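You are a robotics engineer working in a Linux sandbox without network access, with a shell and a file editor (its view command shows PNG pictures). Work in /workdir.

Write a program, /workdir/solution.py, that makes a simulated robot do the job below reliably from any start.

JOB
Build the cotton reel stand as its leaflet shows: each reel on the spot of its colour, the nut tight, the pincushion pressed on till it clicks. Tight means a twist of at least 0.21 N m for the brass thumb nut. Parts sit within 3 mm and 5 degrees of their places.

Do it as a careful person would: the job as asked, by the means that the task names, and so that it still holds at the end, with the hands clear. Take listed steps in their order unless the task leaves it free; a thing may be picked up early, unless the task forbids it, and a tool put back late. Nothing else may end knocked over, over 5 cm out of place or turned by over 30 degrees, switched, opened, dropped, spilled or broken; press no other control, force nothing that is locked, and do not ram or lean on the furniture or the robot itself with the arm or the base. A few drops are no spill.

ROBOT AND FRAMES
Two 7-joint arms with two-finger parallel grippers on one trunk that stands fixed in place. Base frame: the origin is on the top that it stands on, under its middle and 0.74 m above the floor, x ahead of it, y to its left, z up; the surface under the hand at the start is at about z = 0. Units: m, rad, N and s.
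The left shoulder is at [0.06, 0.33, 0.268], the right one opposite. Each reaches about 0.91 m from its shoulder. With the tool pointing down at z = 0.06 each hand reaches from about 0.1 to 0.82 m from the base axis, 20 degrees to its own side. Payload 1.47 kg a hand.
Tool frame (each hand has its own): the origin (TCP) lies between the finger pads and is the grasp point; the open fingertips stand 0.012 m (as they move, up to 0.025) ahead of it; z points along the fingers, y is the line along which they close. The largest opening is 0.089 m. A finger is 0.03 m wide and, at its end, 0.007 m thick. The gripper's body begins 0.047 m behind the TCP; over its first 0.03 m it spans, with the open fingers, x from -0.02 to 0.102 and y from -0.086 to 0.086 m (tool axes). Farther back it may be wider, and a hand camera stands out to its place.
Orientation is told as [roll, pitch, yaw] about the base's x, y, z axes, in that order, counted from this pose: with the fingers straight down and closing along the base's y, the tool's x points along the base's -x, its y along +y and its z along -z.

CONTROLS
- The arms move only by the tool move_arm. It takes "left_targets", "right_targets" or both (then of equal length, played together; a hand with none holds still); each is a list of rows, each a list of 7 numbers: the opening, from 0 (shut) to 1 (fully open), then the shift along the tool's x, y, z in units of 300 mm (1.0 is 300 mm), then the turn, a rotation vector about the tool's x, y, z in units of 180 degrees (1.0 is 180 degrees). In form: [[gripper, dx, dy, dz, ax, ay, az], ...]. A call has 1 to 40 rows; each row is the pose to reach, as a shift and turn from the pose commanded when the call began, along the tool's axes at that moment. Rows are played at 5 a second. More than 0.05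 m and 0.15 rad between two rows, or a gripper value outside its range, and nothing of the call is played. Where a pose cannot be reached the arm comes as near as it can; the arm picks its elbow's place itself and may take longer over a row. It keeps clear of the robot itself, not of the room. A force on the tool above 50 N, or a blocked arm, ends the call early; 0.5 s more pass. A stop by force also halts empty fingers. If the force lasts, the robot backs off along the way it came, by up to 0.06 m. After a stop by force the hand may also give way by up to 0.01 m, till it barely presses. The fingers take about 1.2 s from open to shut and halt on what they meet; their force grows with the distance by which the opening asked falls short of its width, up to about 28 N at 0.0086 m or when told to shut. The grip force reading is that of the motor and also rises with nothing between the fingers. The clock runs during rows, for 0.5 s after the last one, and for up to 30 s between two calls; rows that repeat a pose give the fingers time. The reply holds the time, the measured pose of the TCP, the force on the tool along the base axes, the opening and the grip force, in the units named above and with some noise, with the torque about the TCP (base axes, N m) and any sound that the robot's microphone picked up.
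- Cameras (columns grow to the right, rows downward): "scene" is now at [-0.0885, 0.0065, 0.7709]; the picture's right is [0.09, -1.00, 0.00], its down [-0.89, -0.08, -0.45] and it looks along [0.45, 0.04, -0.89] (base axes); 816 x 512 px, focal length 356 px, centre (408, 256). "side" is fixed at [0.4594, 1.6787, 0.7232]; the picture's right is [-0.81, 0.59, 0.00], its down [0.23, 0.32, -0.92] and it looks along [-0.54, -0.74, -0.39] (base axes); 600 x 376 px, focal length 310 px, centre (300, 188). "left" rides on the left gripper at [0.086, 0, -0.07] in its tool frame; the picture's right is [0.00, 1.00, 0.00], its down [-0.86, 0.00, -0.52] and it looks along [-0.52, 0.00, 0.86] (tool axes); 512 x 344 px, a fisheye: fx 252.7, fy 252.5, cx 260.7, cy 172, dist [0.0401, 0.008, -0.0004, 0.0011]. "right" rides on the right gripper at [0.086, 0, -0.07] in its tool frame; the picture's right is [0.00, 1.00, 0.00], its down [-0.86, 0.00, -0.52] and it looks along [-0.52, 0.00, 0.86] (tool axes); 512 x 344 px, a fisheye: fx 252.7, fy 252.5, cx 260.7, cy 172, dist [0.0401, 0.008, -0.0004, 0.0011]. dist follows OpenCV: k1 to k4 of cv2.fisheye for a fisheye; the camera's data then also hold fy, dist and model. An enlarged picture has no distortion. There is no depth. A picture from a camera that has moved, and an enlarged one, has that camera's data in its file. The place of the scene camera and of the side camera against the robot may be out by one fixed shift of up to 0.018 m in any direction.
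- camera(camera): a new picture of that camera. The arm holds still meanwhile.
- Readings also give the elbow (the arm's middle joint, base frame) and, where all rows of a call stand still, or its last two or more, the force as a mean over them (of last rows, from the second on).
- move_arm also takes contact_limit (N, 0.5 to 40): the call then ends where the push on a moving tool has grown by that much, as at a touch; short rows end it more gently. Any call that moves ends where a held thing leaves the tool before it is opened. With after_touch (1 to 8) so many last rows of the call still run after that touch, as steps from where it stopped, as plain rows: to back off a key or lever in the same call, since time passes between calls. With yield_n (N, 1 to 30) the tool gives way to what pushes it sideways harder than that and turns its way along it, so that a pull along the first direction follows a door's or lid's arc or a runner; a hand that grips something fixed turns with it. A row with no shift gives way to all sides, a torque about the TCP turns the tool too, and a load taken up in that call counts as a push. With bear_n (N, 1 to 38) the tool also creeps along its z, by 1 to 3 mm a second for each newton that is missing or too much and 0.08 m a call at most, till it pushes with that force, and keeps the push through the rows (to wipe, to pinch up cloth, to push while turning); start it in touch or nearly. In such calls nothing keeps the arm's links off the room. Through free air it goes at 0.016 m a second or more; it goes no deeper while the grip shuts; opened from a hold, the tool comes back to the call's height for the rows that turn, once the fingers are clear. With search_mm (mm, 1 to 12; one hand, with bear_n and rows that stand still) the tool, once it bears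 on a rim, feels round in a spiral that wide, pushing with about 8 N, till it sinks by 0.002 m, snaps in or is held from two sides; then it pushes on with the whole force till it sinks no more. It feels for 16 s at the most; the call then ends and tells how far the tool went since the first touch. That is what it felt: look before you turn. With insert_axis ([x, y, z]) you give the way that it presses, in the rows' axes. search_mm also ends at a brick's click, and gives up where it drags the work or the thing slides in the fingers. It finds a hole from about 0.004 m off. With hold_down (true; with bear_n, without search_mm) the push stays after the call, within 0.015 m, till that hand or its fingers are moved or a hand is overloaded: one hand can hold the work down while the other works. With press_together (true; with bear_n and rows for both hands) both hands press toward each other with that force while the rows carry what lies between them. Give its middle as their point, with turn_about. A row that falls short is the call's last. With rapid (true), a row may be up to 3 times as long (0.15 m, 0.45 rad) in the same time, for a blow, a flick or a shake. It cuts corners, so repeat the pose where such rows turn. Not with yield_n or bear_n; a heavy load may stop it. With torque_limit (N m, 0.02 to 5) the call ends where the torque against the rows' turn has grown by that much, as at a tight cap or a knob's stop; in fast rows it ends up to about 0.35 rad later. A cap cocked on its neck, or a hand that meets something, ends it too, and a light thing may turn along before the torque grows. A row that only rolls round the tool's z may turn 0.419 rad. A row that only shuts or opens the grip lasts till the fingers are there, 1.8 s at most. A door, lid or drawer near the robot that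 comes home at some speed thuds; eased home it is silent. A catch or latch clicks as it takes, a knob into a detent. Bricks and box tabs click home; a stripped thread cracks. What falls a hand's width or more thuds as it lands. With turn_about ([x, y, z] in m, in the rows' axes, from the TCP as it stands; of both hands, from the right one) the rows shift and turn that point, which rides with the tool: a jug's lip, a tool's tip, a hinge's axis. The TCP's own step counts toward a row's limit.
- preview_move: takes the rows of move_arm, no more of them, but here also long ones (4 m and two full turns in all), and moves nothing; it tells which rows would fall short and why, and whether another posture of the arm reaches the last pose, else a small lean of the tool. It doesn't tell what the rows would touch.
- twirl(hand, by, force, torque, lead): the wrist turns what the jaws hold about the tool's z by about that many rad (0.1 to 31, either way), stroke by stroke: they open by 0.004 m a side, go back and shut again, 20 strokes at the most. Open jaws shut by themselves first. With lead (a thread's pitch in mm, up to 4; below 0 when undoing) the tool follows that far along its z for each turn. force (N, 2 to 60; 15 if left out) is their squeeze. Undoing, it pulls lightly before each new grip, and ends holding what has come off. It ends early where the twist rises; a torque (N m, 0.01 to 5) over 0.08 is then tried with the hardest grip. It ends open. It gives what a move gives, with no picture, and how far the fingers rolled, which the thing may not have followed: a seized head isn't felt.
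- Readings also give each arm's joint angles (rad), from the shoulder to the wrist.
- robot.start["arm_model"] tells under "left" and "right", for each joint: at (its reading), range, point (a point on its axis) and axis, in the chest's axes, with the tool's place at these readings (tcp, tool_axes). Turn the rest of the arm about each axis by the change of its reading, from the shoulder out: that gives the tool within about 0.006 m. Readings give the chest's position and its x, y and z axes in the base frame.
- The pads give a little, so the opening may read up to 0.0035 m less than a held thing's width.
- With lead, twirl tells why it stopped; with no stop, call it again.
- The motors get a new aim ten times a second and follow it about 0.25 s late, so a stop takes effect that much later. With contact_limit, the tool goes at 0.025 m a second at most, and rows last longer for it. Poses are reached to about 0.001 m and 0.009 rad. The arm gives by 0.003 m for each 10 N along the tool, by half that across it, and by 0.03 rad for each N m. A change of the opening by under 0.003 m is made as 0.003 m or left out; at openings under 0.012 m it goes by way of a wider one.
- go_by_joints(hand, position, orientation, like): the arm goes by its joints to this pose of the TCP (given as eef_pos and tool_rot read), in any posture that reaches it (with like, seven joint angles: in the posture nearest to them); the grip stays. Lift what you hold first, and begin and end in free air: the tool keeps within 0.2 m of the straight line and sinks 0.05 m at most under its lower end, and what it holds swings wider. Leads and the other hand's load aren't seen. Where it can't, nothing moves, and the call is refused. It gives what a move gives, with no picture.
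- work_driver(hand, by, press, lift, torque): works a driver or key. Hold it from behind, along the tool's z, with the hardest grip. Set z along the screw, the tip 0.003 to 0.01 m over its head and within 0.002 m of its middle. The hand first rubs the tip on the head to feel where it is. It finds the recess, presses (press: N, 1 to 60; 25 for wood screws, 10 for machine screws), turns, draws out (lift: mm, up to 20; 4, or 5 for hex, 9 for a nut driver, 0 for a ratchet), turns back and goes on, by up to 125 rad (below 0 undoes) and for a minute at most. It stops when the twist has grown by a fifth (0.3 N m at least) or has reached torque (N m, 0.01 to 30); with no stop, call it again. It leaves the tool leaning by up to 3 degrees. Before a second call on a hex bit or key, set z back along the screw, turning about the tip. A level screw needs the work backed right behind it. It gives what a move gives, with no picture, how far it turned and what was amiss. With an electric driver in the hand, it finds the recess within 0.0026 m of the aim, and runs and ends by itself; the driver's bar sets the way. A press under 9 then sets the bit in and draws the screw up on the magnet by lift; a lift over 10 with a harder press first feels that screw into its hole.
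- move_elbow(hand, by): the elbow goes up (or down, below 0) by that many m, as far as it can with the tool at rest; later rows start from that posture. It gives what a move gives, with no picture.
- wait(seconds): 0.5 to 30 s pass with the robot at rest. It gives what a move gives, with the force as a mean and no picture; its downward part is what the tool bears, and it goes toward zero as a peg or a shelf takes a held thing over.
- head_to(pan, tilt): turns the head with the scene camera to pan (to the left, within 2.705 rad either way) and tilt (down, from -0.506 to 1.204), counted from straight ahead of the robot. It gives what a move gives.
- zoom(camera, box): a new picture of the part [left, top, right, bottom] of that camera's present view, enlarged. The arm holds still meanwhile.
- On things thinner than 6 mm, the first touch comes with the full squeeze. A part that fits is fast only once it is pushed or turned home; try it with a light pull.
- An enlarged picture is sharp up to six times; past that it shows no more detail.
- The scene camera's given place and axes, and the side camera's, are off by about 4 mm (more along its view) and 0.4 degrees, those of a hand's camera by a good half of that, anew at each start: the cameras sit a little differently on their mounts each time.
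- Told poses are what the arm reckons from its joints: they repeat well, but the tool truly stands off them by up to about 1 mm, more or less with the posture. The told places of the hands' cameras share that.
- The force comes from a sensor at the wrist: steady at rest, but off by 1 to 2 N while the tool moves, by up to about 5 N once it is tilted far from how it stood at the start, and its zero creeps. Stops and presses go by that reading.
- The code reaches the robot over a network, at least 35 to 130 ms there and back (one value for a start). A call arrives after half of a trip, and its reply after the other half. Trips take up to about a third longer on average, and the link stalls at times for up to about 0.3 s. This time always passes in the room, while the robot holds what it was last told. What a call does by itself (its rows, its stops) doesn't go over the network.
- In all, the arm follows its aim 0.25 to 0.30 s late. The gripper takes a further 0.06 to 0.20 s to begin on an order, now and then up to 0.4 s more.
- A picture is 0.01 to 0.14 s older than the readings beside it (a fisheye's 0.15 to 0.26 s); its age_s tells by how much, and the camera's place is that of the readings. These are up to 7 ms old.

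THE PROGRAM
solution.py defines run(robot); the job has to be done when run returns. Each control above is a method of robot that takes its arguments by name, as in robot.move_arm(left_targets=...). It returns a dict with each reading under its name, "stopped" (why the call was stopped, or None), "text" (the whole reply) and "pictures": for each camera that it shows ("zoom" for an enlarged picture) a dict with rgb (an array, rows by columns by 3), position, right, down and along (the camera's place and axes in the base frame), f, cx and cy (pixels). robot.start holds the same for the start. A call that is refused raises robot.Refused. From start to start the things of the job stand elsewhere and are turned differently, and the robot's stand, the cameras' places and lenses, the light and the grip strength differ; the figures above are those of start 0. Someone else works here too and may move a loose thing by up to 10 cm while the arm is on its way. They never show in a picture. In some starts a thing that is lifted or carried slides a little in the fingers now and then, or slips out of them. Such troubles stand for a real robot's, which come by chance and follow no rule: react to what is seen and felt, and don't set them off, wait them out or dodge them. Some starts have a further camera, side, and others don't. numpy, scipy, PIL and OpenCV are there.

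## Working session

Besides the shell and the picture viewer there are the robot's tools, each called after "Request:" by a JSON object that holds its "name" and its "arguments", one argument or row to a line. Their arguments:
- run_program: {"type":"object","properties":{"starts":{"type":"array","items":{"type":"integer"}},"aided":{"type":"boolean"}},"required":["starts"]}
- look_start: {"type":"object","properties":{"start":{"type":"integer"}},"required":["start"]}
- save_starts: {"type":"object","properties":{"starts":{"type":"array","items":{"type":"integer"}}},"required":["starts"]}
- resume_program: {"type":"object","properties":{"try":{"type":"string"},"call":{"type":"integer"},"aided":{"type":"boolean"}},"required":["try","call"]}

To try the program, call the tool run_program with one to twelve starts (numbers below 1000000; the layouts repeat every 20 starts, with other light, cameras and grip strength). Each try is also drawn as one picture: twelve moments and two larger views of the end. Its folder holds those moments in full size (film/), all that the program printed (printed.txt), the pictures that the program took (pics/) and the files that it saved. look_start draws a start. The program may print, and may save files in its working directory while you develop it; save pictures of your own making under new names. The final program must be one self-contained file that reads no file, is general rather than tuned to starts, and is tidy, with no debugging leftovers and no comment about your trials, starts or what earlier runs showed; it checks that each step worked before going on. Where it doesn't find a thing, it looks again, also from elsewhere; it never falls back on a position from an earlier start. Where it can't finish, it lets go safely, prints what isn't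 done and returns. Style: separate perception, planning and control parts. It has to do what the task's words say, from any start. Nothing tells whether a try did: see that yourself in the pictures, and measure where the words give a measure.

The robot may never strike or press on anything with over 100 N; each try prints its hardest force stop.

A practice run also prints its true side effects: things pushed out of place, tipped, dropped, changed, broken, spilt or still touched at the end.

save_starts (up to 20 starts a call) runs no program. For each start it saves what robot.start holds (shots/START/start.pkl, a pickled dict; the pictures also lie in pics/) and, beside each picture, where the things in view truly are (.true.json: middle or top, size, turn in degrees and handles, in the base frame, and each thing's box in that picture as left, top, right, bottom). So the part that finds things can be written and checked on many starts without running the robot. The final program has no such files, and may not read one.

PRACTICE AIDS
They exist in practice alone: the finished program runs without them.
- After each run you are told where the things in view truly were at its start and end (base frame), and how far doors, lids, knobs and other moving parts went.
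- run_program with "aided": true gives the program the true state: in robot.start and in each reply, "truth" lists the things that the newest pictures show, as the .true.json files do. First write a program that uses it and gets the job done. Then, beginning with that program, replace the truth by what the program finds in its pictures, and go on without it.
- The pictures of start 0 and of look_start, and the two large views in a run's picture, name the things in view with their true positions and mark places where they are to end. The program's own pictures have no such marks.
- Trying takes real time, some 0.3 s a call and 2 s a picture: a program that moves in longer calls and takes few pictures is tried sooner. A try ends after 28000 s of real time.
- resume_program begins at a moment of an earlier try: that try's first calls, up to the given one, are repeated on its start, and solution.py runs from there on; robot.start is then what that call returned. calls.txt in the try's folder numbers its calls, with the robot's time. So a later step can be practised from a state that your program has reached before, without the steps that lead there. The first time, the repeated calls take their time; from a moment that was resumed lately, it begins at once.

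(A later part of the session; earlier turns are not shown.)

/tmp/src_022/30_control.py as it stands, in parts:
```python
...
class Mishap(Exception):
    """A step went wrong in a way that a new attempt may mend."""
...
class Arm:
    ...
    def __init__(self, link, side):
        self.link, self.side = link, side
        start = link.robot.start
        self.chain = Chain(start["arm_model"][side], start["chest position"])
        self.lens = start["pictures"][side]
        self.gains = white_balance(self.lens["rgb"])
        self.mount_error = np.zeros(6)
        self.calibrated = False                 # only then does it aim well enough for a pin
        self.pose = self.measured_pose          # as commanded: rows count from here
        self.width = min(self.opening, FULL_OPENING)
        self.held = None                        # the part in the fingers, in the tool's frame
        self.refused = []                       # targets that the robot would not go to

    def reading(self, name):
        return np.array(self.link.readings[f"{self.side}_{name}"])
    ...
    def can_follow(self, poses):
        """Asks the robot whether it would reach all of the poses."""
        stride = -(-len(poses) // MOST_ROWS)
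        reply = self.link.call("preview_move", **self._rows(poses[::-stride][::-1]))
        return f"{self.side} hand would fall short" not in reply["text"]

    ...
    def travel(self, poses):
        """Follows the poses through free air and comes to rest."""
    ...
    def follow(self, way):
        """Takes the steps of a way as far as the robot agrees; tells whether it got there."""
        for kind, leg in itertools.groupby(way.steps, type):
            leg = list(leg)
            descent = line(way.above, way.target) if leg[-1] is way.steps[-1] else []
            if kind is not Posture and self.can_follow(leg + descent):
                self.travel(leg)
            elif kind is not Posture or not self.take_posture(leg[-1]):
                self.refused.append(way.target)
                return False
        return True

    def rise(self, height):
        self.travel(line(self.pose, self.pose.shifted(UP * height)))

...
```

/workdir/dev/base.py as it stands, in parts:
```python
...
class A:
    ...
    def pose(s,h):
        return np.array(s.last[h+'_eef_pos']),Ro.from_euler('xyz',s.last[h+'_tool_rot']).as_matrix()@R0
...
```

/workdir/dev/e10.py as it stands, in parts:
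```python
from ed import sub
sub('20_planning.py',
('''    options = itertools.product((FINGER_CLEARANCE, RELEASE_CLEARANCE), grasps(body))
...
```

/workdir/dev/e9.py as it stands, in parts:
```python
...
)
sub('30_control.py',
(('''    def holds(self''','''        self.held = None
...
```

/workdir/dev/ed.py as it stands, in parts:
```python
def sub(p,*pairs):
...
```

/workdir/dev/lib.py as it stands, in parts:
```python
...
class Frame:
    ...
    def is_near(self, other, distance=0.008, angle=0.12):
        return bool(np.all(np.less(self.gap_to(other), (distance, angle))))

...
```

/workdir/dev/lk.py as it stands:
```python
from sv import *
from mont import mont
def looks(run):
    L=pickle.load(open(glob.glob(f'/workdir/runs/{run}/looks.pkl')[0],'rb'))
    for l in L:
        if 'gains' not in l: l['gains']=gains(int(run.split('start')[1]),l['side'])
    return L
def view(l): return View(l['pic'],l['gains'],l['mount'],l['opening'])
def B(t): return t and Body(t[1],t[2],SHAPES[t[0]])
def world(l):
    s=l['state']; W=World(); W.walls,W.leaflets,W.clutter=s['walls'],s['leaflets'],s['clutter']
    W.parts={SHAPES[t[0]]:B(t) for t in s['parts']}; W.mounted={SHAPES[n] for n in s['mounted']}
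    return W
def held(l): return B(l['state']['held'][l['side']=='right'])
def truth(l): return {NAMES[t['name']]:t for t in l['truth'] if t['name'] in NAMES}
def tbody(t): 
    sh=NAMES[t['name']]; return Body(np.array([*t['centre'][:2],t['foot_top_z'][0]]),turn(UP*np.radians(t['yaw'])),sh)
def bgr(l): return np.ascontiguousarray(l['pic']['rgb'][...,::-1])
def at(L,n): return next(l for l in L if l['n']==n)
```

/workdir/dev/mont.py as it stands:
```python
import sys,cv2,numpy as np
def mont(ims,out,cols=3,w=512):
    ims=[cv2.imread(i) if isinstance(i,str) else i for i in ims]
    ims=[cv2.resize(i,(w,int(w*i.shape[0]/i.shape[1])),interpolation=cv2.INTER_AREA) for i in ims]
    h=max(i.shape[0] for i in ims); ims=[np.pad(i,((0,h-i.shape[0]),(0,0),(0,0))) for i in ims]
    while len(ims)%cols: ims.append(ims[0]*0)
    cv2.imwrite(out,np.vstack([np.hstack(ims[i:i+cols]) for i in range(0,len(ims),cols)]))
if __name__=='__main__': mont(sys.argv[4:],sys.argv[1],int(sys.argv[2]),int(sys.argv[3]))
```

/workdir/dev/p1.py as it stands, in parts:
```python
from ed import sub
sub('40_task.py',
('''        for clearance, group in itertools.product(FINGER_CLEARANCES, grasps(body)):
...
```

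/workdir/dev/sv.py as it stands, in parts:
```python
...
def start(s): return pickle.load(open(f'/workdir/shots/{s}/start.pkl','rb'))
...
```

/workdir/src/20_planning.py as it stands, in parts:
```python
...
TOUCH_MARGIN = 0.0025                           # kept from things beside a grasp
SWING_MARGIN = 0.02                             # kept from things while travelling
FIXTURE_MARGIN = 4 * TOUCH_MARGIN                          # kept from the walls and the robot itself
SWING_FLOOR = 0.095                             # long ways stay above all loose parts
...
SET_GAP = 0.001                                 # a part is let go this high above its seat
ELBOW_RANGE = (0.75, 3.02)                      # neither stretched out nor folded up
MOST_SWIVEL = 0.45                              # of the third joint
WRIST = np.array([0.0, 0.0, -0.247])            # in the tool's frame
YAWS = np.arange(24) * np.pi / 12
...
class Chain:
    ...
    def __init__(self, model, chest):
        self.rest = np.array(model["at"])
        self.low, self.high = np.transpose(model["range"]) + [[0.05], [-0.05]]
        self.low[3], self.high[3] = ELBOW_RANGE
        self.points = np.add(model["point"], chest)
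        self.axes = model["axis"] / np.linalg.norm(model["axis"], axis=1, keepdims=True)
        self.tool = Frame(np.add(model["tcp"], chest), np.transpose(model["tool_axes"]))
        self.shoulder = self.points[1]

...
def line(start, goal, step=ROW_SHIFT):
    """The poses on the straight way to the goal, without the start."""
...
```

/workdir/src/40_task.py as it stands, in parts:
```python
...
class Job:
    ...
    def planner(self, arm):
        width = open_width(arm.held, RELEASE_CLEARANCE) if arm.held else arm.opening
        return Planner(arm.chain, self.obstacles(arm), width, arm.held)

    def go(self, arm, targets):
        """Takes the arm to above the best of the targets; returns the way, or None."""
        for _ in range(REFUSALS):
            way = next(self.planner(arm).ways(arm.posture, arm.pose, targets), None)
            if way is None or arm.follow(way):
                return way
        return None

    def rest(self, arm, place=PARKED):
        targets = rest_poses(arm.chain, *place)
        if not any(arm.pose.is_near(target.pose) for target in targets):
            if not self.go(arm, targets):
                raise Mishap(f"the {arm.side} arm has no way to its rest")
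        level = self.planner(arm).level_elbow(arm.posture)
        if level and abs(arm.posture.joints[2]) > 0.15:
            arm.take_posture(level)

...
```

View /workdir/runs/026_start66/film.png

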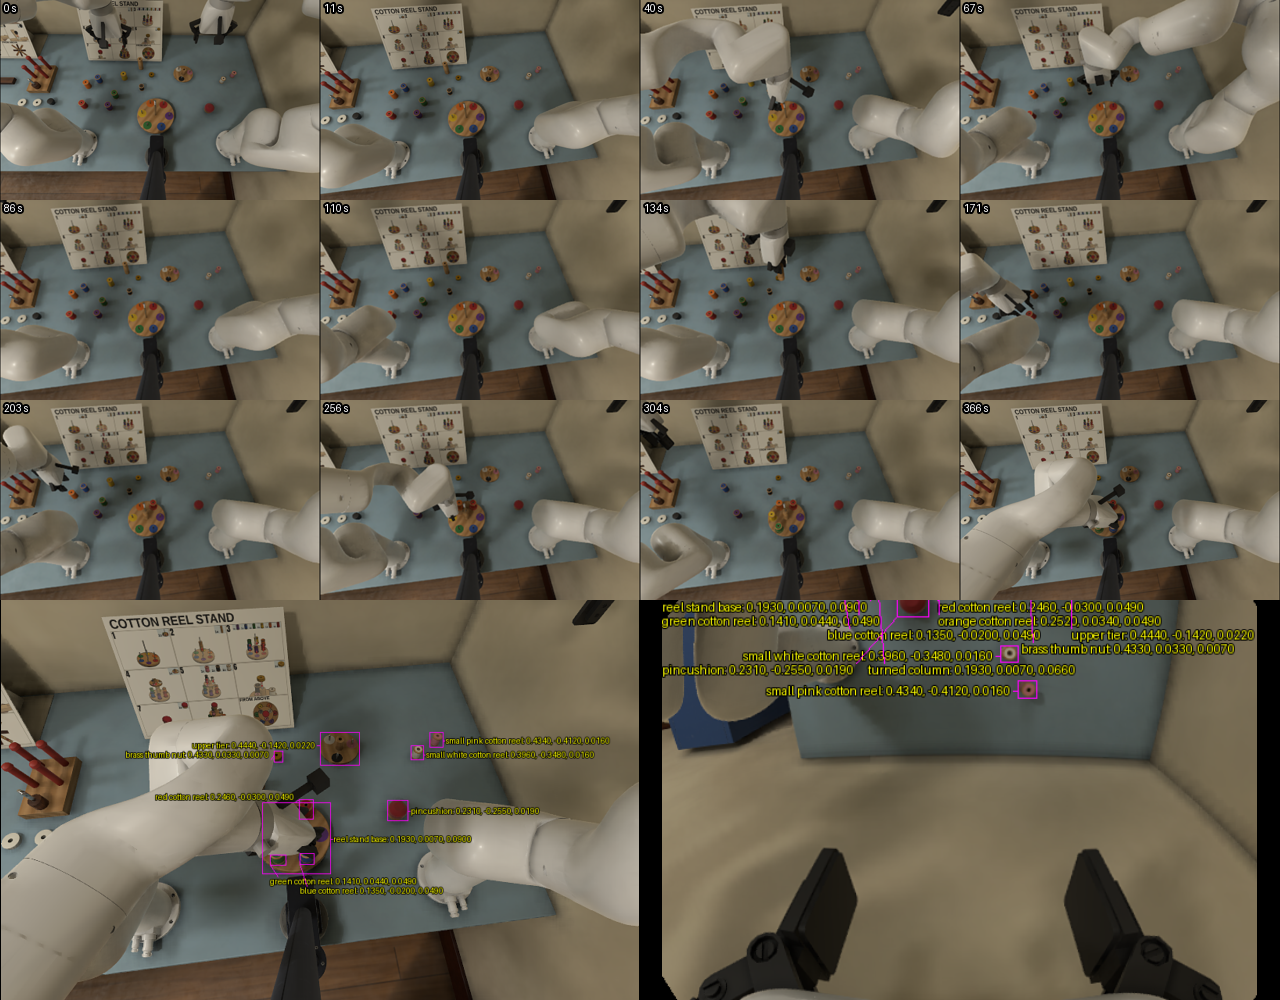

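```bash
cd /workdir/dev; cat > t_q.py <<'E'
from lk import *
print(np.array(start(6)['arm_model']['left']['range']))
for f in sorted(glob.glob('/workdir/runs/02[01256]*/looks.pkl')):
    run=f.split('/')[3]; L=looks(run)
    J=np.array([l['state']['joints'][l['side']=='right'] for l in L if l['side']!='scene'])
    big=[(l['n'],l['tag'][:5],np.round(l['state']['joints'][l['side']=='right'][[2,4,5]],1).tolist()) for l in L if l['side']!='scene' and abs(l['state']['joints'][l['side']=='right'][4])>1.0]
    print(run,np.round(abs(J[:,2]).max(),2),np.round(abs(J[:,4]).max(),2),np.round(J[:,5].min(),2),big[:7])
E
python3 t_q.py; cat t_job.py; sed -n 215,237p ../runs/026_start66/calls.txt | tr '\n' ';'
```

```text
[[-3.0543  3.0543]
 [-2.0246  2.0595]
 [-3.0543  3.0543]
 [-0.0524  3.1591]
 [-3.0543  3.0543]
 [-1.6581  3.1067]
 [-3.0543  3.0543]]
020_start0 0.77 0.47 0.43 []
020_start10 0.61 0.56 0.41 []
020_start11 0.52 0.63 0.42 []
020_start3 0.47 0.58 0.41 []
020_start8 0.89 0.55 0.38 []
021_start13 1.04 1.2 0.39 [(284, 'measu', [0.1, 1.2, 0.6]), (286, 'measu', [0.1, 1.2, 0.6]), (290, 'line_', [0.1, 1.2, 1.1]), (295, 'inspe', [0.0, 1.1, 1.1])]
021_start2 0.64 1.83 0.37 [(172, 'grasp', [-0.1, 1.0, 1.2]), (175, 'measu', [-0.1, 1.1, 1.1]), (177, 'measu', [-0.1, 1.1, 1.1]), (224, 'grasp', [0.4, -1.0, 0.6]), (227, 'measu', [0.3, -1.5, 0.6]), (229, 'measu', [0.3, -1.5, 0.6]), (233, 'line_', [-0.0, 1.1, 1.2])]
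021_start4 0.26 0.56 0.29 []
021_start7 0.59 0.78 0.36 []
022_start25 0.54 0.72 0.38 []
022_start29 0.56 2.14 0.19 [(115, 'grasp', [0.0, 1.1, 0.5]), (118, 'measu', [0.0, 1.5, 0.4]), (120, 'measu', [0.0, 1.5, 0.4]), (298, 'grasp', [0.1, -1.4, 0.2]), (301, 'measu', [0.1, -2.1, 0.3]), (303, 'measu', [0.1, -2.1, 0.3]), (307, 'line_', [-0.3, 1.1, 1.4])]
022_start32 0.71 1.4 0.16 [(118, 'line_', [-0.0, 1.1, 1.2]), (383, 'line_', [0.1, 1.2, 1.1]), (388, 'inspe', [0.1, 1.1, 1.2]), (577, 'measu', [-0.0, -1.1, 0.6]), (579, 'measu', [-0.0, -1.1, 0.6]), (583, 'line_', [-0.5, 1.3, 0.9]), (588, 'inspe', [-0.5, 1.1, 0.9])]
025_start60 0.68 0.48 0.38 []
025_start61 0.64 0.48 0.4 []
025_start62 0.72 1.14 0.35 [(135, 'grasp', [-0.2, 1.0, 1.2]), (138, 'measu', [-0.1, 1.1, 1.1]), (140, 'measu', [-0.1, 1.1, 1.1]), (247, 'line_', [0.2, -1.0, 0.6])]
025_start63 0.56 0.59 0.4 []
025_start64 0.5 0.41 0.37 []
026_start65 0.81 0.52 0.38 []
026_start66 1.0 1.86 -0.64 [(216, 'grasp', [0.0, 1.0, 0.5]), (219, 'measu', [-0.1, 1.7, 0.4]), (221, 'measu', [-0.1, 1.7, 0.4]), (236, 'inspe', [1.0, -1.9, -0.6])]
026_start67 0.5 0.84 0.37 []
026_start68 0.58 0.55 0.39 []
026_start69 0.72 0.45 0.42 []
from t_feas import *
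from types import SimpleNamespace as NS
def job_of(st,W):
    ch,po=parked(st,W); j=Job.__new__(Job); j.world=W
    class A:
        def __init__(s,k): s.side=k; s.chain=ch[k]; s.posture=po[k]; s.held=None; s.refused=[]; s.calibrated=True
    j.arms=[A(k) for k in ch]
    for a in j.arms: a.calibrated=a.chain.reach(W.parts[BASE].origin)<BUILDING_REACH or a is j.arms_by_ease()[0]
    return j
if __name__=='__main__':
  for s in map(int,sys.argv[1:]):
    st,W=world_of(s); j=job_of(st,W); out=[]; t0=time.time()
    hem=[sh.name for sh in LOOSE_PARTS if j.will_be_hemmed_in(sh)]; t1=time.time()
    for sh in LOOSE_PARTS:
        F=W.at_turn_of(sh); p=j.plan_fetch(F,sh,partial(to_seat,F)); name=sh.name.replace(' reel','').replace('small ','s').replace('upper ','').replace('thumb ','')[:3]
        tilt=p and np.arcsin(p[1].target.axes[2,0])
        out.append(f"{name}:{p[0].side[0]}{p[1].cost:.1f}"+(f"/t{tilt:.1f}" if abs(tilt)>.01 else '') if p else name+':RELAY')
    F=W.at_turn_of(CUSHION); F.parts[NUT]=F.parts[NUT].at_height(THREAD_START); ok=[]
    for b in (F.parts[NUT],F.parts[SMALL_REELS['white']]):
        g=b.origin[2]+b.shape.grip_height; h=max(b.origin[2]+b.shape.height,entry_height(b.shape))+.035
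        ok.append([a.side[0] for a in j.builders() if next(Planner(a.chain,j.obstacles(a,None,F),b.shape.grip_width+.008).ways(a.posture,a.posture.tool,[Target(tool_pose(b.at_height(g).origin,y),0,h-g) for y in YAWS]),None)])
    print(s,' '.join(out),'HEM',hem,ok,round(t1-t0),round(time.time()-t1),flush=True)
215 330.8 s move_arm;216 330.9 s zoom;217 332.7 s move_arm;218 335.6 s move_arm;219 335.6 s zoom;220 337.2 s move_arm;221 337.3 s zoom;222 338.9 s move_arm;223 341.4 s preview_move;224 344.3 s move_arm;225 345.7 s go_by_joints;226 345.8 s preview_move;227 348.2 s move_arm;228 350.1 s go_by_joints;229 350.2 s preview_move;230 352.0 s move_arm;231 352.1 s zoom;232 353.6 s move_arm;233 356.8 s move_arm;234 358.0 s move_arm;235 359.6 s move_arm;236 359.7 s zoom;237 365.9 s move_arm;
```

```bash
cd /workdir/dev && cat > /tmp/e.py <<'E'
import sys; sys.path.insert(0,'/workdir/dev')
from ed import sub
sub('20_planning.py',
('''FIXTURE_MARGIN = 4 * TOUCH_MARGIN                          # kept''','''FIXTURE_MARGIN = 4 * TOUCH_MARGIN               # kept'''),
('''ELBOW_RANGE = (0.75, 3.02)                      # neither stretched out nor folded up
''','''ELBOW_RANGE = (0.75, 3.02)                      # neither stretched out nor folded up
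FOREARM_RANGE, LEAST_BEND = (-1.35, 1.35), 0.15  # beyond these the wrist may flip over
'''),
('''        self.low[3], self.high[3] = ELBOW_RANGE
''','''        self.low[3], self.high[3] = ELBOW_RANGE
        self.low[4], self.high[4] = FOREARM_RANGE
        self.low[5] = LEAST_BEND
'''))
sub('30_control.py',
('''        self.refused = []                       # targets that the robot would not go to
''','''        self.refused = []                       # targets that the robot would not go to
        self.trail = []                         # the stretches it has come by since its rest
'''),
('''            if kind is not Posture and self.can_follow(leg + descent):
                self.travel(leg)
''','''            if kind is not Posture and self.can_follow(leg + descent):
                start = self.pose
                self.travel(leg)
                self.trail.append([start] + leg)
'''),
('''    def rise(self, height):''','''    def back_out(self):
        """Goes back along the last stretch that it came by."""
        poses = self.trail.pop()[::-1]
        self.travel(line(self.pose, poses[0]) + poses[1:])

    def rise(self, height):'''))
sub('40_task.py',
(('''        if not any(arm.pose.is_near(target.pose) for target in targets):''','''        level = self.planner(arm).level_elbow'''),
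'''        while not (any(arm.pose.is_near(t.pose) for t in targets) or self.go(arm, targets)):
            if not arm.trail:
                raise Mishap(f"the {arm.side} arm has no way to its rest")
            arm.back_out()
        arm.trail.clear()
'''))
E
python3 /tmp/e.py; cd ..; ./build.sh dev/log.py; cd dev; (python3 t_job.py 6 0 1 2 3 4 5 7 8 9 > /tmp/a.txt 2>&1 & python3 t_job.py 10 11 12 13 14 15 16 17 18 19 > /tmp/b.txt 2>&1; wait); cat /tmp/a.txt /tmp/b.txt
```

```text
2410 solution.py
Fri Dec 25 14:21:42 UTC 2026
6 col:l3.5 red:l1.6/t0.3 ora:l1.4 yel:l1.5 gre:l1.3 blu:l2.3/t-0.6 pur:l2.2/t0.3 tie:r2.3 swh:r1.7 sbl:l1.7 spi:r1.7 nut:l1.6 pin:r1.3/t0.3 HEM [] [['l', 'r'], ['l', 'r']] 0 75
0 col:l3.4/t0.3 red:l1.6 ora:r1.8 yel:l1.7/t0.3 gre:l1.4 blu:l1.4 pur:l2.1/t0.3 tie:r2.3 swh:r1.8 sbl:l1.8 spi:r2.1 nut:l1.9 pin:r1.3 HEM [] [['l', 'r'], ['l', 'r']] 3 30
1 col:r3.6 red:r1.6 ora:r1.9 yel:r1.7 gre:r1.8 blu:r2.0 pur:r1.6/t0.3 tie:r2.0/t0.3 swh:r2.6/t0.6 sbl:r2.1/t0.3 spi:r2.2/t0.6 nut:r1.3 pin:r1.2 HEM [] [['r'], ['r']] 1 4
2 col:l3.4 red:l1.6 ora:l2.4/t-0.6 yel:l1.7/t0.6 gre:l1.6/t0.3 blu:r1.6 pur:l1.9/t0.6 tie:r2.3 swh:r1.8 sbl:l1.8 spi:r2.4/t0.6 nut:r1.6 pin:r1.4 HEM [] [['l', 'r'], ['l', 'r']] 0 29
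3 col:l2.2/t0.6 red:l1.7 ora:r1.7 yel:l1.8/t0.3 gre:l1.4 blu:l1.5 pur:l2.0/t0.3 tie:r2.3 swh:r2.1/t0.3 sbl:RELAY spi:l1.8 nut:r1.5/t0.3 pin:r1.3 HEM ['small black reel'] [['l', 'r'], ['l', 'r']] 3 17
4 col:r3.6 red:l1.8 ora:r1.6 yel:l1.7 gre:l2.0/t0.6 blu:r1.6 pur:r1.7 tie:r2.3 swh:r2.5/t0.3 sbl:r2.0/t0.3 spi:r1.7 nut:r1.5 pin:r1.2 HEM [] [['r', 'l'], ['r', 'l']] 5 17
5 col:l3.2/t0.3 red:l1.7/t0.6 ora:l1.7 yel:l1.4 gre:l1.6 blu:l1.5 pur:l1.7 tie:r2.3 swh:r1.8 sbl:l1.6 spi:r2.3/t0.3 nut:r1.6 pin:r1.3 HEM [] [['l', 'r'], ['l', 'r']] 2 13
7 col:l3.4 red:l1.5 ora:l1.6 yel:l1.5 gre:l1.5 blu:l1.3 pur:l1.9 tie:r2.4 swh:r2.3/t0.6 sbl:r2.0 spi:r2.2/t0.3 nut:r1.6 pin:r1.4 HEM [] [['l', 'r'], ['l', 'r']] 2 19
8 col:l3.4 red:l1.5 ora:l1.6 yel:l1.8/t0.3 gre:l1.6 blu:r1.8/t0.3 pur:l1.8 tie:r2.4 swh:r1.7 sbl:r1.8 spi:l1.7 nut:r1.5 pin:r1.3/t0.3 HEM [] [['r', 'l'], ['r', 'l']] 2 17
9 col:l3.4 red:r1.5 ora:l1.6 yel:l1.6/t0.3 gre:l1.4 blu:r1.7 pur:l1.7 tie:r2.5 swh:r1.9 sbl:l1.8 spi:l2.3 nut:l1.5 pin:r1.4 HEM [] [['l', 'r'], ['l', 'r']] 2 14
10 col:r3.6 red:r2.0/t0.3 ora:r1.7 yel:r1.6 gre:r1.3 blu:r2.2/t0.3 pur:r2.2/t0.9 tie:r2.1 swh:r2.1/t0.6 sbl:r1.9 spi:r2.2 nut:r1.3 pin:r1.5 HEM [] [['r'], ['r']] 1 9
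11 col:l3.6 red:l1.6 ora:r1.6 yel:r1.5 gre:l1.8 blu:l1.6 pur:l1.7 tie:r2.3 swh:l2.0 sbl:l2.1 spi:r2.3/t0.6 nut:r1.4/t0.6 pin:r1.2/t0.3 HEM [] [['r', 'l'], ['r', 'l']] 3 16
12 col:l3.2 red:l1.4/t0.3 ora:l1.3 yel:l1.3 gre:l1.8/t0.3 blu:l1.5 pur:l2.0/t0.3 tie:r2.3/t0.6 swh:r1.9 sbl:r1.7 spi:r1.8 nut:r1.4 pin:r1.2 HEM [] [['l', 'r'], ['l', 'r']] 7 21
13 col:l3.3/t0.3 red:l1.7 ora:l1.9 yel:l1.7 gre:l1.5 blu:l1.5 pur:r1.6 tie:r2.3 swh:r1.9 sbl:r1.9 spi:l1.9 nut:r1.5 pin:r1.8 HEM [] [['r', 'l'], ['r', 'l']] 2 8
14 col:r3.4 red:l1.6 ora:l1.5 yel:l1.8/t0.3 gre:l1.7 blu:r1.4/t0.3 pur:r1.7 tie:r1.9/t0.3 swh:r2.3 sbl:r1.6 spi:r1.6 nut:r1.2 pin:r1.2 HEM [] [['r', 'l'], ['r', 'l']] 5 18
15 col:l3.5 red:l1.7 ora:l1.6 yel:l1.6 gre:l1.6 blu:l2.0/t0.6 pur:l2.0 tie:r2.5/t0.3 swh:l2.3 sbl:l2.4/t0.6 spi:r1.9 nut:r1.6 pin:r1.6 HEM [] [['l', 'r'], ['l', 'r']] 1 22
16 col:l3.6 red:r1.4 ora:l1.8 yel:l1.6 gre:l1.5 blu:r1.5 pur:l1.9 tie:r2.4 swh:r2.2/t0.3 sbl:r1.9 spi:r1.8 nut:r1.7/t0.6 pin:r1.3 HEM [] [['r', 'l'], ['r', 'l']] 0 11
17 col:l3.3/t0.3 red:l1.4 ora:l1.7 yel:l1.5 gre:l1.8 blu:r1.7 pur:l1.7 tie:r2.7/t0.3 swh:l1.8 sbl:l1.8 spi:l1.9 nut:r1.7 pin:r1.4 HEM [] [['l', 'r'], ['l', 'r']] 1 15
18 col:l3.6 red:l1.5/t0.3 ora:l1.4/t0.3 yel:l1.4 gre:l2.0 blu:l1.6 pur:r2.0 tie:r2.5 swh:r2.9/t0.6 sbl:r1.9 spi:r2.1 nut:l1.5 pin:r1.4 HEM [] [['l', 'r'], ['l', 'r']] 2 15
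19 col:l3.2/t0.3 red:r1.4 ora:l1.9/t0.3 yel:l1.5 gre:l1.4 blu:l1.4 pur:l1.7/t-0.6 tie:r2.6 swh:r1.8 sbl:r2.0 spi:l1.8 nut:r1.4/t-0.6 pin:r1.5/t0.3 HEM [] [['l', 'r'], ['l', 'r']] 2 20
```

```bash
cd /workdir && ls && cat build.sh && wc -l src/*.py solution.py && ls dev && ls tries 2>/dev/null | tail -20
```

```text
__pycache__
build.sh
dev
pics
runs
shots
solution.py
src
start0
#!/bin/bash
cd /workdir; cat src/*.py > dev/lib.py; cat src/*.py "$@" > solution.py; python3 -m py_compile solution.py; wc -l solution.py; date
   289 src/00_head.py
   560 src/10_perception.py
   177 src/15_world.py
   524 src/20_planning.py
   234 src/30_control.py
   554 src/40_task.py
  2410 solution.py
  4748 total
base.py
clutter0.pkl
clutter1.pkl
clutter10.pkl
clutter11.pkl
clutter15.pkl
clutter16.pkl
clutter19.pkl
clutter2.pkl
clutter3.pkl
clutter4.pkl
clutter5.pkl
colours.pkl
data.py
drop.py
e1.py
e10.py
e2.py
e3.py
e4.py
e5.py
e6.py
e7.py
e8.py
e9.py
ed.py
fixL.npy
g1.py
g2.py
g3.py
g4.py
layouts.py
lib.py
lk.py
log.py
mont.py
mounts.pkl
p1.py
probe_run.py
profile_run.py
s1.py
s2.py
show.py
sv.py
t_a.py
t_arm.py
t_b.py
t_cal.py
t_cases.py
t_col.py
t_colplot.py
t_conf.py
t_det.py
t_det2.py
t_dim.py
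t_feas.py
t_fp.py
t_i.py
t_job.py
t_ly2.py
t_lying.py
t_m.py
t_mem.py
t_n.py
t_ov.py
t_park.py
t_probe.py
t_prof.py
t_prof2.py
t_q.py
t_rest.py
t_room.py
t_s.py
t_self.py
t_smoke.py
t_v.py
t_wb.py
t_wb2.py
t_why.py
t_why2.py
t_world.py
vis0.py
```

```bash
cd /workdir && ./build.sh dev/log.py && cat src/00_head.py src/15_world.py
```

```text
2410 solution.py
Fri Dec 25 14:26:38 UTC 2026
"""Builds the cotton reel stand in the order of its leaflet.

The column goes on the rod, the six large reels on their spots, then the upper tier, the three
small reels, the thumb nut and the pincushion. The file has five parts: the kit's description,
perception, planning, control, and the job that ties them together. Units are m, rad and N.
"""
import copy
import itertools
import re
from dataclasses import dataclass, replace
from functools import lru_cache, partial
from typing import NamedTuple

import cv2
import numpy as np
from scipy.optimize import least_squares
from scipy.spatial.distance import cdist
from scipy.spatial.transform import Rotation

# ======================================================================================
# The kit and the hand
# ======================================================================================

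UP = np.array([0.0, 0.0, 1.0])


def turn(vector):
    """The rotation matrix of a rotation vector."""
    return cv2.Rodrigues(np.asarray(vector, float))[0]


def rotation_vector(matrix):
    return Rotation.from_matrix(matrix).as_rotvec()


def wrap(angle):
    return (angle + np.pi) % (2 * np.pi) - np.pi


def heading(angle):
    """The level unit vector at this angle from the base's x."""
    return np.array([np.cos(angle), np.sin(angle), 0.0])


RING = np.array([heading(a) for a in np.arange(48) * np.pi / 24])
FLATS = 0.001                                   # a part on its side lies this much lower


def ball(centre, radius):
    """Six points that span a ball."""
    return centre + radius * np.vstack([np.eye(3), -np.eye(3)])


class Solid(NamedTuple):
    """A cone frustum, or a flat disc, parallel to the axis of its part."""
    material: str
    r0: float
    z0: float
    r1: float
    z1: float
    x: float = 0.0
    y: float = 0.0

    def placed(self, frame):
        """The solid of an upright part that stands at this frame."""
        x, y, rise = frame.point([self.x, self.y, 0.0])
        return self._replace(z0=self.z0 + rise, z1=self.z1 + rise, x=x, y=y)


@dataclass(frozen=True, eq=False)
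class Shape:
    """A part, with its origin in the middle of its foot and z along its bore."""
    name: str
    solids: tuple
    radius: float
    height: float
    grip_width: float = 0.0
    grip_height: float = 0.0                    # where the finger pads take it
    reversible: bool = True                     # both ends are alike
    pins: tuple = ()                            # (colour, x, y, z) of each spot with its pin
    leans: tuple = (np.pi / 2,)                 # how it may come to rest after a fall


@dataclass(frozen=True)
class Frame:
    """A place with its axes, which are the columns of a matrix."""
    origin: np.ndarray
    axes: np.ndarray

    def point(self, local):
        return self.origin + np.asarray(local) @ self.axes.T

    def carry(self, inner):
        """A frame or body that is given in this frame, as it lies outside of it."""
        return replace(inner, origin=self.point(inner.origin), axes=self.axes @ inner.axes)

    def inverse(self):
        return Frame(-self.origin @ self.axes, self.axes.T)

    def shifted(self, shift):
        return replace(self, origin=self.origin + shift)

    def at_height(self, z):
        return self.shifted(UP * (z - self.origin[2]))

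    def turned(self, rotation, pivot):
        return replace(self, origin=pivot + rotation @ (self.origin - pivot),
                       axes=rotation @ self.axes)

    def gap_to(self, other):
        """The distance and the angle between two frames."""
        return (np.linalg.norm(other.origin - self.origin),
                np.linalg.norm(rotation_vector(self.axes.T @ other.axes)))

    def is_near(self, other, distance=0.008, angle=0.12):
        return bool(np.all(np.less(self.gap_to(other), (distance, angle))))

    @property
    def yaw(self):
        return np.arctan2(-self.axes[0, 1], self.axes[1, 1])


@dataclass(frozen=True)
class Body(Frame):
    """A part at a place."""
    shape: Shape

    @property
    def middle(self):
        return self.point(UP * self.shape.height / 2)

    @property
    def upright(self):
        return self.axes[2, 2] > 0.95

    @property
    def bottom(self):
        """The z of its lowest point."""
        rise, spread = self.axes[2, 2], np.hypot(*self.axes[:2, 2])
        return self.origin[2] + min(0.0, *(z * rise - (r - FLATS) * spread
                                           for s in self.shape.solids
                                           for r, z in ((s.r0, s.z0), (s.r1, s.z1))))

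    def resting_on(self, level):
        return self.shifted(UP * (level - self.bottom))

    def facing(self, eye):
        """The same body; of two like ends, the one towards the eye is its top."""
        if self.shape.reversible and (eye - self.middle) @ self.axes[:, 2] < 0:
            return self.turned(turn(self.axes[:, 0] * np.pi), self.middle)
        return self

    def rim_points(self):
        """Points round its foot, its middle and its top."""
        return self.point(np.vstack([RING[::3] * self.shape.radius + UP * z
                                     for z in np.linspace(0, self.shape.height, 3)]))

    def posts(self):
        """Upright cylinders (x, y, radius, top) that hold it."""
        shape = self.shape
        if not self.upright:
            top = self.rim_points()[:, 2].max()
            return [(*self.point(UP * z)[:2], shape.radius, top)
                    for z in np.linspace(0, shape.height, 5)]
        solids = [s for s in shape.solids if s.z1 > s.z0] if shape.pins else [
            Solid("", shape.radius, 0.0, shape.radius, shape.height)]
        return [(*self.point([s.x, s.y, 0.0])[:2], max(s.r0, s.r1), self.origin[2] + s.z1)
                for s in solids]

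    def pin(self, colour):
        """The foot of the pin on the spot of this colour."""
        return next(self.point([x, y, z]) for name, x, y, z in self.shape.pins if name == colour)


def post_distances(posts, points, radii=0.0):
    """For each post, how near the nearest of the spheres is."""
    beside = np.hypot(points[:, :1] - posts[:, 0], points[:, 1:2] - posts[:, 1]) - posts[:, 2]
    above = points[:, 2:] - posts[:, 3]
    outside = np.where((beside > 0) & (above > 0), np.hypot(beside, above),
                       np.maximum(beside, above))
    return (outside - np.reshape(radii, (-1, 1))).min(0)


def _disc(material, radius, z, x=0.0, y=0.0):
    return Solid(material, radius, z, radius, z, x, y)


def _turned(material, *profile):
    return tuple(Solid(material, *a, *b) for a, b in zip(profile, profile[1:]))


def _reel(name, colour, radius, height, label):
    flange, thread = 0.0033, radius - 0.0014
    solids = (_turned("wood", (radius, 0.0008), (radius, flange))
              + _turned(colour, (thread, flange), (thread, height - flange))
              + _turned("wood", (radius, height - flange), (radius, height - 0.0008))
              + (_disc(colour, label, height), _disc("wood", 0.0049, height),
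                 _disc("bore", 0.0036, height)))
    return Shape(name, solids, radius, height, 2 * radius, 0.55 * height)


def _spots(colours, first, ring, radius, z, tip):
    """Coloured spots in a ring, each with a pin: their solids and their places."""
    angles = first + 2 * np.pi * np.arange(len(colours)) / len(colours)
    pins = tuple((c, ring * np.cos(a), ring * np.sin(a), z) for c, a in zip(colours, angles))
    solids = tuple(_disc(c, radius, z, x, y) for c, x, y, _ in pins)
    return solids + tuple(Solid("steel", 0.003, z, 0.003, tip, x, y) for _, x, y, _ in pins), pins


LARGE_COLOURS = ("red", "orange", "yellow", "green", "blue", "purple")
SMALL_COLOURS = ("white", "black", "pink")
BASE_TOP, BASE_PIN_TIP, ROD_TIP = 0.026, 0.060, 0.179
TIER_TOP, TIER_PIN_TIP = 0.008, 0.030
THREAD_PITCH_MM, THREAD_START = 1.25, 0.1575   # the nut slides freely down to its thread
CUSHION_SOCKET = 0.010

_base_spots, _base_pins = _spots(LARGE_COLOURS, 0.0, 0.064, 0.0192, BASE_TOP, BASE_PIN_TIP)
_tier_spots, _tier_pins = _spots(SMALL_COLOURS, np.pi / 6, 0.0372, 0.0155, TIER_TOP, TIER_PIN_TIP)

BASE = Shape("base", _turned("wood", (0.088, 0.003), (0.088, 0.021), (0.084, BASE_TOP))
             + _base_spots + _turned("steel", (0.004, BASE_TOP), (0.004, ROD_TIP)),
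             0.088, BASE_TOP, reversible=False, pins=_base_pins, leans=())
COLUMN = Shape("column", _turned("wood", (0.013, 0.001), (0.013, 0.079))
               + (_disc("bore", 0.0043, 0.08),), 0.013, 0.08, 0.026, 0.071)
TIER = Shape("upper tier", _turned("wood", (0.054, 0.0008), (0.054, 0.0072)) + _tier_spots
             + _turned("wood", (0.0115, TIER_TOP), (0.0115, 0.044))
             + (_disc("bore", 0.0043, 0.044),), 0.054, 0.044, 0.023, 0.037, False, _tier_pins, ())
NUT = Shape("thumb nut", _turned("brass", (0.009, 0.0), (0.009, 0.004))
            + _turned("brass", (0.0146, 0.004), (0.0146, 0.014))
            + (_disc("thread", 0.0043, 0.0), _disc("thread", 0.0043, 0.014)),
            0.015, 0.014, 0.030, 0.014, False, leans=(np.pi / 2, np.pi))
CUSHION = Shape("pincushion", _turned("wood", (0.0204, 0.0), (0.0204, 0.0117))
                + _turned("velvet", (0.0208, 0.0117), (0.0238, 0.0184), (0.0226, 0.0288),
                          (0.0122, 0.0372)), 0.024, 0.038, 0.048, 0.016, False, leans=(1.85, np.pi))
LARGE_REELS = {c: _reel(f"{c} reel", c, 0.016, 0.045, 0.0129) for c in LARGE_COLOURS}
SMALL_REELS = {c: _reel(f"small {c} reel", c, 0.013, 0.032, 0.010) for c in SMALL_COLOURS}
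LOOSE_PARTS = (COLUMN, *LARGE_REELS.values(), TIER, *SMALL_REELS.values(), NUT, CUSHION)
ON_THE_ROD = {COLUMN: BASE_TOP, TIER: BASE_TOP + COLUMN.height,
              NUT: BASE_TOP + COLUMN.height + TIER.height, CUSHION: ROD_TIP - CUSHION_SOCKET}
SPOT_COLOUR = {shape: colour for colour, shape in (LARGE_REELS | SMALL_REELS).items()}
HOST = {shape: BASE if step <= LOOSE_PARTS.index(TIER) else TIER
        for step, shape in enumerate(LOOSE_PARTS)}


def seat_on(host, shape):
    """A part at its place on the base or the tier."""
    if shape in ON_THE_ROD:
        return Body(host.at_height(ON_THE_ROD[shape]).origin, host.axes, shape)
    return Body(host.pin(SPOT_COLOUR[shape]), host.axes, shape)


LEAFLET_WIDTH, LEAFLET_HEIGHT, LEAFLET_LEAN = 0.425, 0.265, 0.155


def leaflet_distances(foot, points):
    """How far points are from a leaflet and the room behind it, by the middle of its foot."""
    x, y, z = np.moveaxis(points - foot, -1, 0)
    before = (z * LEAFLET_LEAN - x * LEAFLET_HEIGHT) / np.hypot(LEAFLET_LEAN, LEAFLET_HEIGHT)
    return np.max([before, abs(y) - LEAFLET_WIDTH / 2, z - LEAFLET_HEIGHT], axis=0)


TOOL_DOWN = np.diag([-1.0, 1.0, -1.0])
FULL_OPENING = 0.0888
FINGER_TIP = 0.0235                             # ahead of the TCP
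PAD = np.array([0.0, 0.0, 0.012])               # the point of the pads that is put on a part
HAND_CAMERA = Frame(np.array([0.0857, 0.0, -0.070]),
                    turn([0.0, -0.5437, 0.0]) @ turn(UP * np.pi / 2))


def finger_boxes(opening):
    """Fingers and their links as (low corner, high corner) in the tool's frame."""
    half = opening / 2
    one = (((-0.015, half, 0.005), (0.015, half + 0.007, FINGER_TIP)),
           ((-0.008, half, 0.005), (0.008, half + 0.015, 0.015)),
           ((-0.016, half, -0.016), (0.016, half + 0.015, 0.005)),
           ((-0.015, half - 0.002, -0.047), (0.015, half + 0.022, -0.016)),
           ((-0.007, half + 0.015, -0.075), (0.007, min(half + 0.051, 0.087), -0.032)))
    other = tuple(((x0, -y1, z0), (x1, -y0, z1)) for (x0, y0, z0), (x1, y1, z1) in one)
    return one + other


HAND_BOXES = (((-0.025, -0.052, -0.085), (0.025, 0.052, -0.047)),       # housing
              ((-0.032, -0.050, -0.120), (0.032, 0.050, -0.085)),
              ((-0.038, -0.046, -0.150), (0.038, 0.046, -0.120)),
              ((-0.057, -0.017, -0.126), (-0.030, 0.017, -0.080)),      # block on its back
              ((0.035, -0.006, -0.130), (0.080, 0.006, -0.090)),        # camera stalk
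              ((0.074, -0.018, -0.102), (0.110, 0.018, -0.064)))        # camera




def find_clutter(view, walls, leaflets, bodies):
    """Posts round every coloured thing on the table that is none of the bodies."""
    known = np.zeros(view.rgb.shape[:2], np.uint8)
    for body in bodies:
        draw(known, view.camera, body, "hidden")
    for foot in leaflets:
        corners = leaflet_points(np.array([[-0.5], [0.5]]) * LEAFLET_WIDTH, [0.0, 1.0])
        fill_hull(known, view.camera, foot + corners.reshape(-1, 3), HIDDEN)

    def square(metres):
        return np.ones((1 + round(metres / view.camera.pixel_size(np.zeros(3))),) * 2, np.uint8)

    vivid = np.linalg.norm(cv2.blur(view.chroma, (3, 3)), axis=2) > 0.12
    strange = (vivid & (cv2.dilate(known, square(0.016)) == 0)).astype(np.uint8)
    strange = cv2.dilate(cv2.morphologyEx(strange, cv2.MORPH_OPEN, square(0.005)), square(0.006))
    heights = np.arange(0.0, 0.15, 0.005)
    cells = np.array([(x, y, 0.0) for x in np.arange(0.0, walls[0] - 0.05, 0.01)
                      for y in np.arange(walls[1] + 0.05, FAR_LEFT, 0.01)])
    filled = sample(strange, view.camera.project(cells[:, None] + heights[:, None] * UP))
    mostly = np.cumsum(filled, axis=1) >= 0.75 * np.arange(1, len(heights) + 1)
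    tops = (heights * filled * mostly).max(1) * filled[:, 0]
    return np.column_stack([cells[:, :2], np.full(len(cells), 0.007), tops + 0.01])[tops > 0]


# ---- What is known of the table ------------------------------------------------------

SEEN, SURELY_SEEN = 0.6, 0.68                   # scores of a sighting
UPRIGHT_BONUS = 0.07                            # a nut looks much alike either way up
GLIMPSED, TRACKED = 0.3, 0.45                   # supports of a fit


class World:
    """The room, and the last place at which each part was seen."""

    def __init__(self):
        self.walls, self.leaflets = None, []
        self.clutter = np.empty((0, 4))
        self.parts = {}
        self.mounted = set()
        self.lost = set()                       # not where they were last seen
        self.fallen = set()                     # these may lie on their sides

    def loose(self):
        return [shape for shape in LOOSE_PARTS if shape not in self.mounted]

    def stand(self):
        return [body for shape, body in self.parts.items() if shape is BASE or shape in self.mounted]

    def riders(self, host):
        return [self.parts[shape] for shape in LOOSE_PARTS
                if shape in self.mounted and HOST[shape] is host]

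    def neighbours(self, shape):
        """The loose parts that may be in the way of a hand that takes this one, nearest first."""
        gaps = {other: np.linalg.norm(self.parts[other].middle - self.parts[shape].middle)
                - other.radius for other in self.loose() if other is not shape}
        return sorted((other for other in gaps if gaps[other] < 0.09), key=gaps.get)

    def nearer_than(self, body, eye):
        """The parts that may hide some of this one; the flat ones with pins hardly do."""
        distance = np.linalg.norm(body.middle - eye)
        return [other for shape, other in self.parts.items()
                if shape is not body.shape and not shape.pins
                and np.linalg.norm(other.middle - eye) < distance]

    def seat(self, shape):
        return seat_on(self.parts[HOST[shape]], shape)

    def stand_shape(self):
        """The base and all that is mounted on it, as one shape."""
        inner = [self.parts[BASE].inverse().carry(self.parts[shape]) for shape in self.mounted]
        return replace(BASE, solids=BASE.solids + tuple(
            solid.placed(body) for body in inner for solid in body.shape.solids))

    def tier_twist(self):
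        return wrap(self.parts[TIER].yaw - self.parts[BASE].yaw)

    def at_turn_of(self, shape):
        """The world as it will be when this part's turn has come."""
        future = copy.copy(self)
        future.parts, future.mounted = dict(self.parts), set(self.mounted)
        for earlier in LOOSE_PARTS[:LOOSE_PARTS.index(shape)]:
            future.parts[earlier] = future.seat(earlier)
            future.mounted.add(earlier)
        return future

    def note(self, body):
        """Notes a part's new place; what is mounted on it goes along."""
        for rider in self.riders(body.shape):
            self.note(body.carry(self.parts[body.shape].inverse().carry(rider)))
        self.parts[body.shape] = body
        self.lost.discard(body.shape)

    def note_drop(self, body):
        """Notes where a part left the fingers; where it came to rest has yet to be seen."""
        self.note(body)
        self.lost.add(body.shape)
        self.fallen.add(body.shape)

    def read_room(self, view):
        self.walls = find_walls(view) or self.walls
        self.leaflets = find_leaflets(view) or self.leaflets

    def read_table(self, view):
        self.parts = {shape: body for shape, body in self.parts.items() if shape is BASE}
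        self.spot(view, [BASE, *LOOSE_PARTS])
        self.clutter = find_clutter(view, self.walls, self.leaflets, self.parts.values())

    def decks(self):
        """The z of each level top of the stand, with the part that it belongs to."""
        return {body.pin(body.shape.pins[0][0])[2]: body for body in self.stand() if body.shape.pins}

    def ways_to_rest(self, shape):
        """Lists of the poses in which a part may be found; a fallen one also on the stand."""
        if shape is BASE or shape not in self.fallen:
            return [resting_poses(self.stand_shape() if shape is BASE else shape)]
        return [resting_poses(shape, level, lean)
                for level in (0.0, *self.decks()) for lean in (0.0, *shape.leans)]

    def spot(self, view, shapes):
        """Looks for parts, notes them and returns their shapes."""
        found = [Sighting(replace(body, shape=shape), score)
                 for shape in shapes for poses in self.ways_to_rest(shape)
                 for body, score in sightings(view, poses)]
        taken = [body for body in self.stand() if BASE not in shapes]
        for body, score in sorted(found, key=lambda s: -s.score - UPRIGHT_BONUS * s.body.upright):
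            before = self.parts.get(body.shape)
            moved = before is not None and np.linalg.norm(before.middle - body.middle) > 0.04
            if (score > (SURELY_SEEN if moved else SEEN) and self._is_open(view, body, taken)
                    and all(other.shape is not body.shape for other in taken)):
                taken.append(body)
                self.note(body)
                if moved or before is None:
                    nearby = post_distances(self.clutter, body.rim_points()) < 0.01
                    self.clutter = self.clutter[~nearby]
        return {body.shape for body in taken} & {*shapes}

    def _is_open(self, view, body, others):
        """Whether the body would have support and room, and the camera a free sight of it."""
        if body.bottom > 0.005 and not any(
                abs(body.bottom - level) < 0.005
                and np.linalg.norm((body.middle - deck.origin)[:2]) < deck.shape.radius
                for level, deck in self.decks().items()):
            return False
        eye, (ahead, right) = view.camera.position, self.walls
        ray = np.linspace(body.middle, eye, int(np.linalg.norm(eye - body.middle) / 0.004))
        on_table = 0.015 < body.middle[0] < ahead and right < body.middle[1] < FAR_LEFT
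        if not on_table or any(leaflet_distances(foot, ray).min() < 0 for foot in self.leaflets):
            return False
        posts = np.reshape([post for other in others for post in other.posts()
                            if post[3] > body.bottom + 0.005], (-1, 4))
        radii = 0.6 * body.shape.radius * (np.arange(len(ray)) == 0)
        return bool(np.all(post_distances(posts, ray, radii) > 0))

    def track(self, view, host, cover=None):
        """Measures the base or the mounted tier anew; tells whether it was where expected.

        The cover is a part that hides some of it.
        """
        body, in_front = self.parts[host], [cover] if cover else []
        riders = [body.inverse().carry(r) for r in self.riders(host) if r.shape is not TIER]
        if host is BASE and TIER in self.mounted:
            in_front += [self.parts[TIER], *self.riders(TIER)]
        fit = fit_any_twist(partial(fit_resting, view, in_front=in_front, riders=riders), body)
        if fit.support > TRACKED:
            self.note(fit.body)
        return fit.support > TRACKED

    def confirm(self, view, shape, height):
        """A part as the picture shows it on its pin, at about this height; or None."""
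        seat = self.seat(shape).at_height(height)
        order = nearest_last(view, [seat] + [b for b in self.stand() if b.shape is not shape])
        in_front = order[[body.shape for body in order].index(shape) + 1:]
        fit = fit_any_twist(partial(fit_on_pin, view, in_front=in_front), seat)
        return fit.body if judge(view, fit, in_front, alone=False).score > SEEN else None
```

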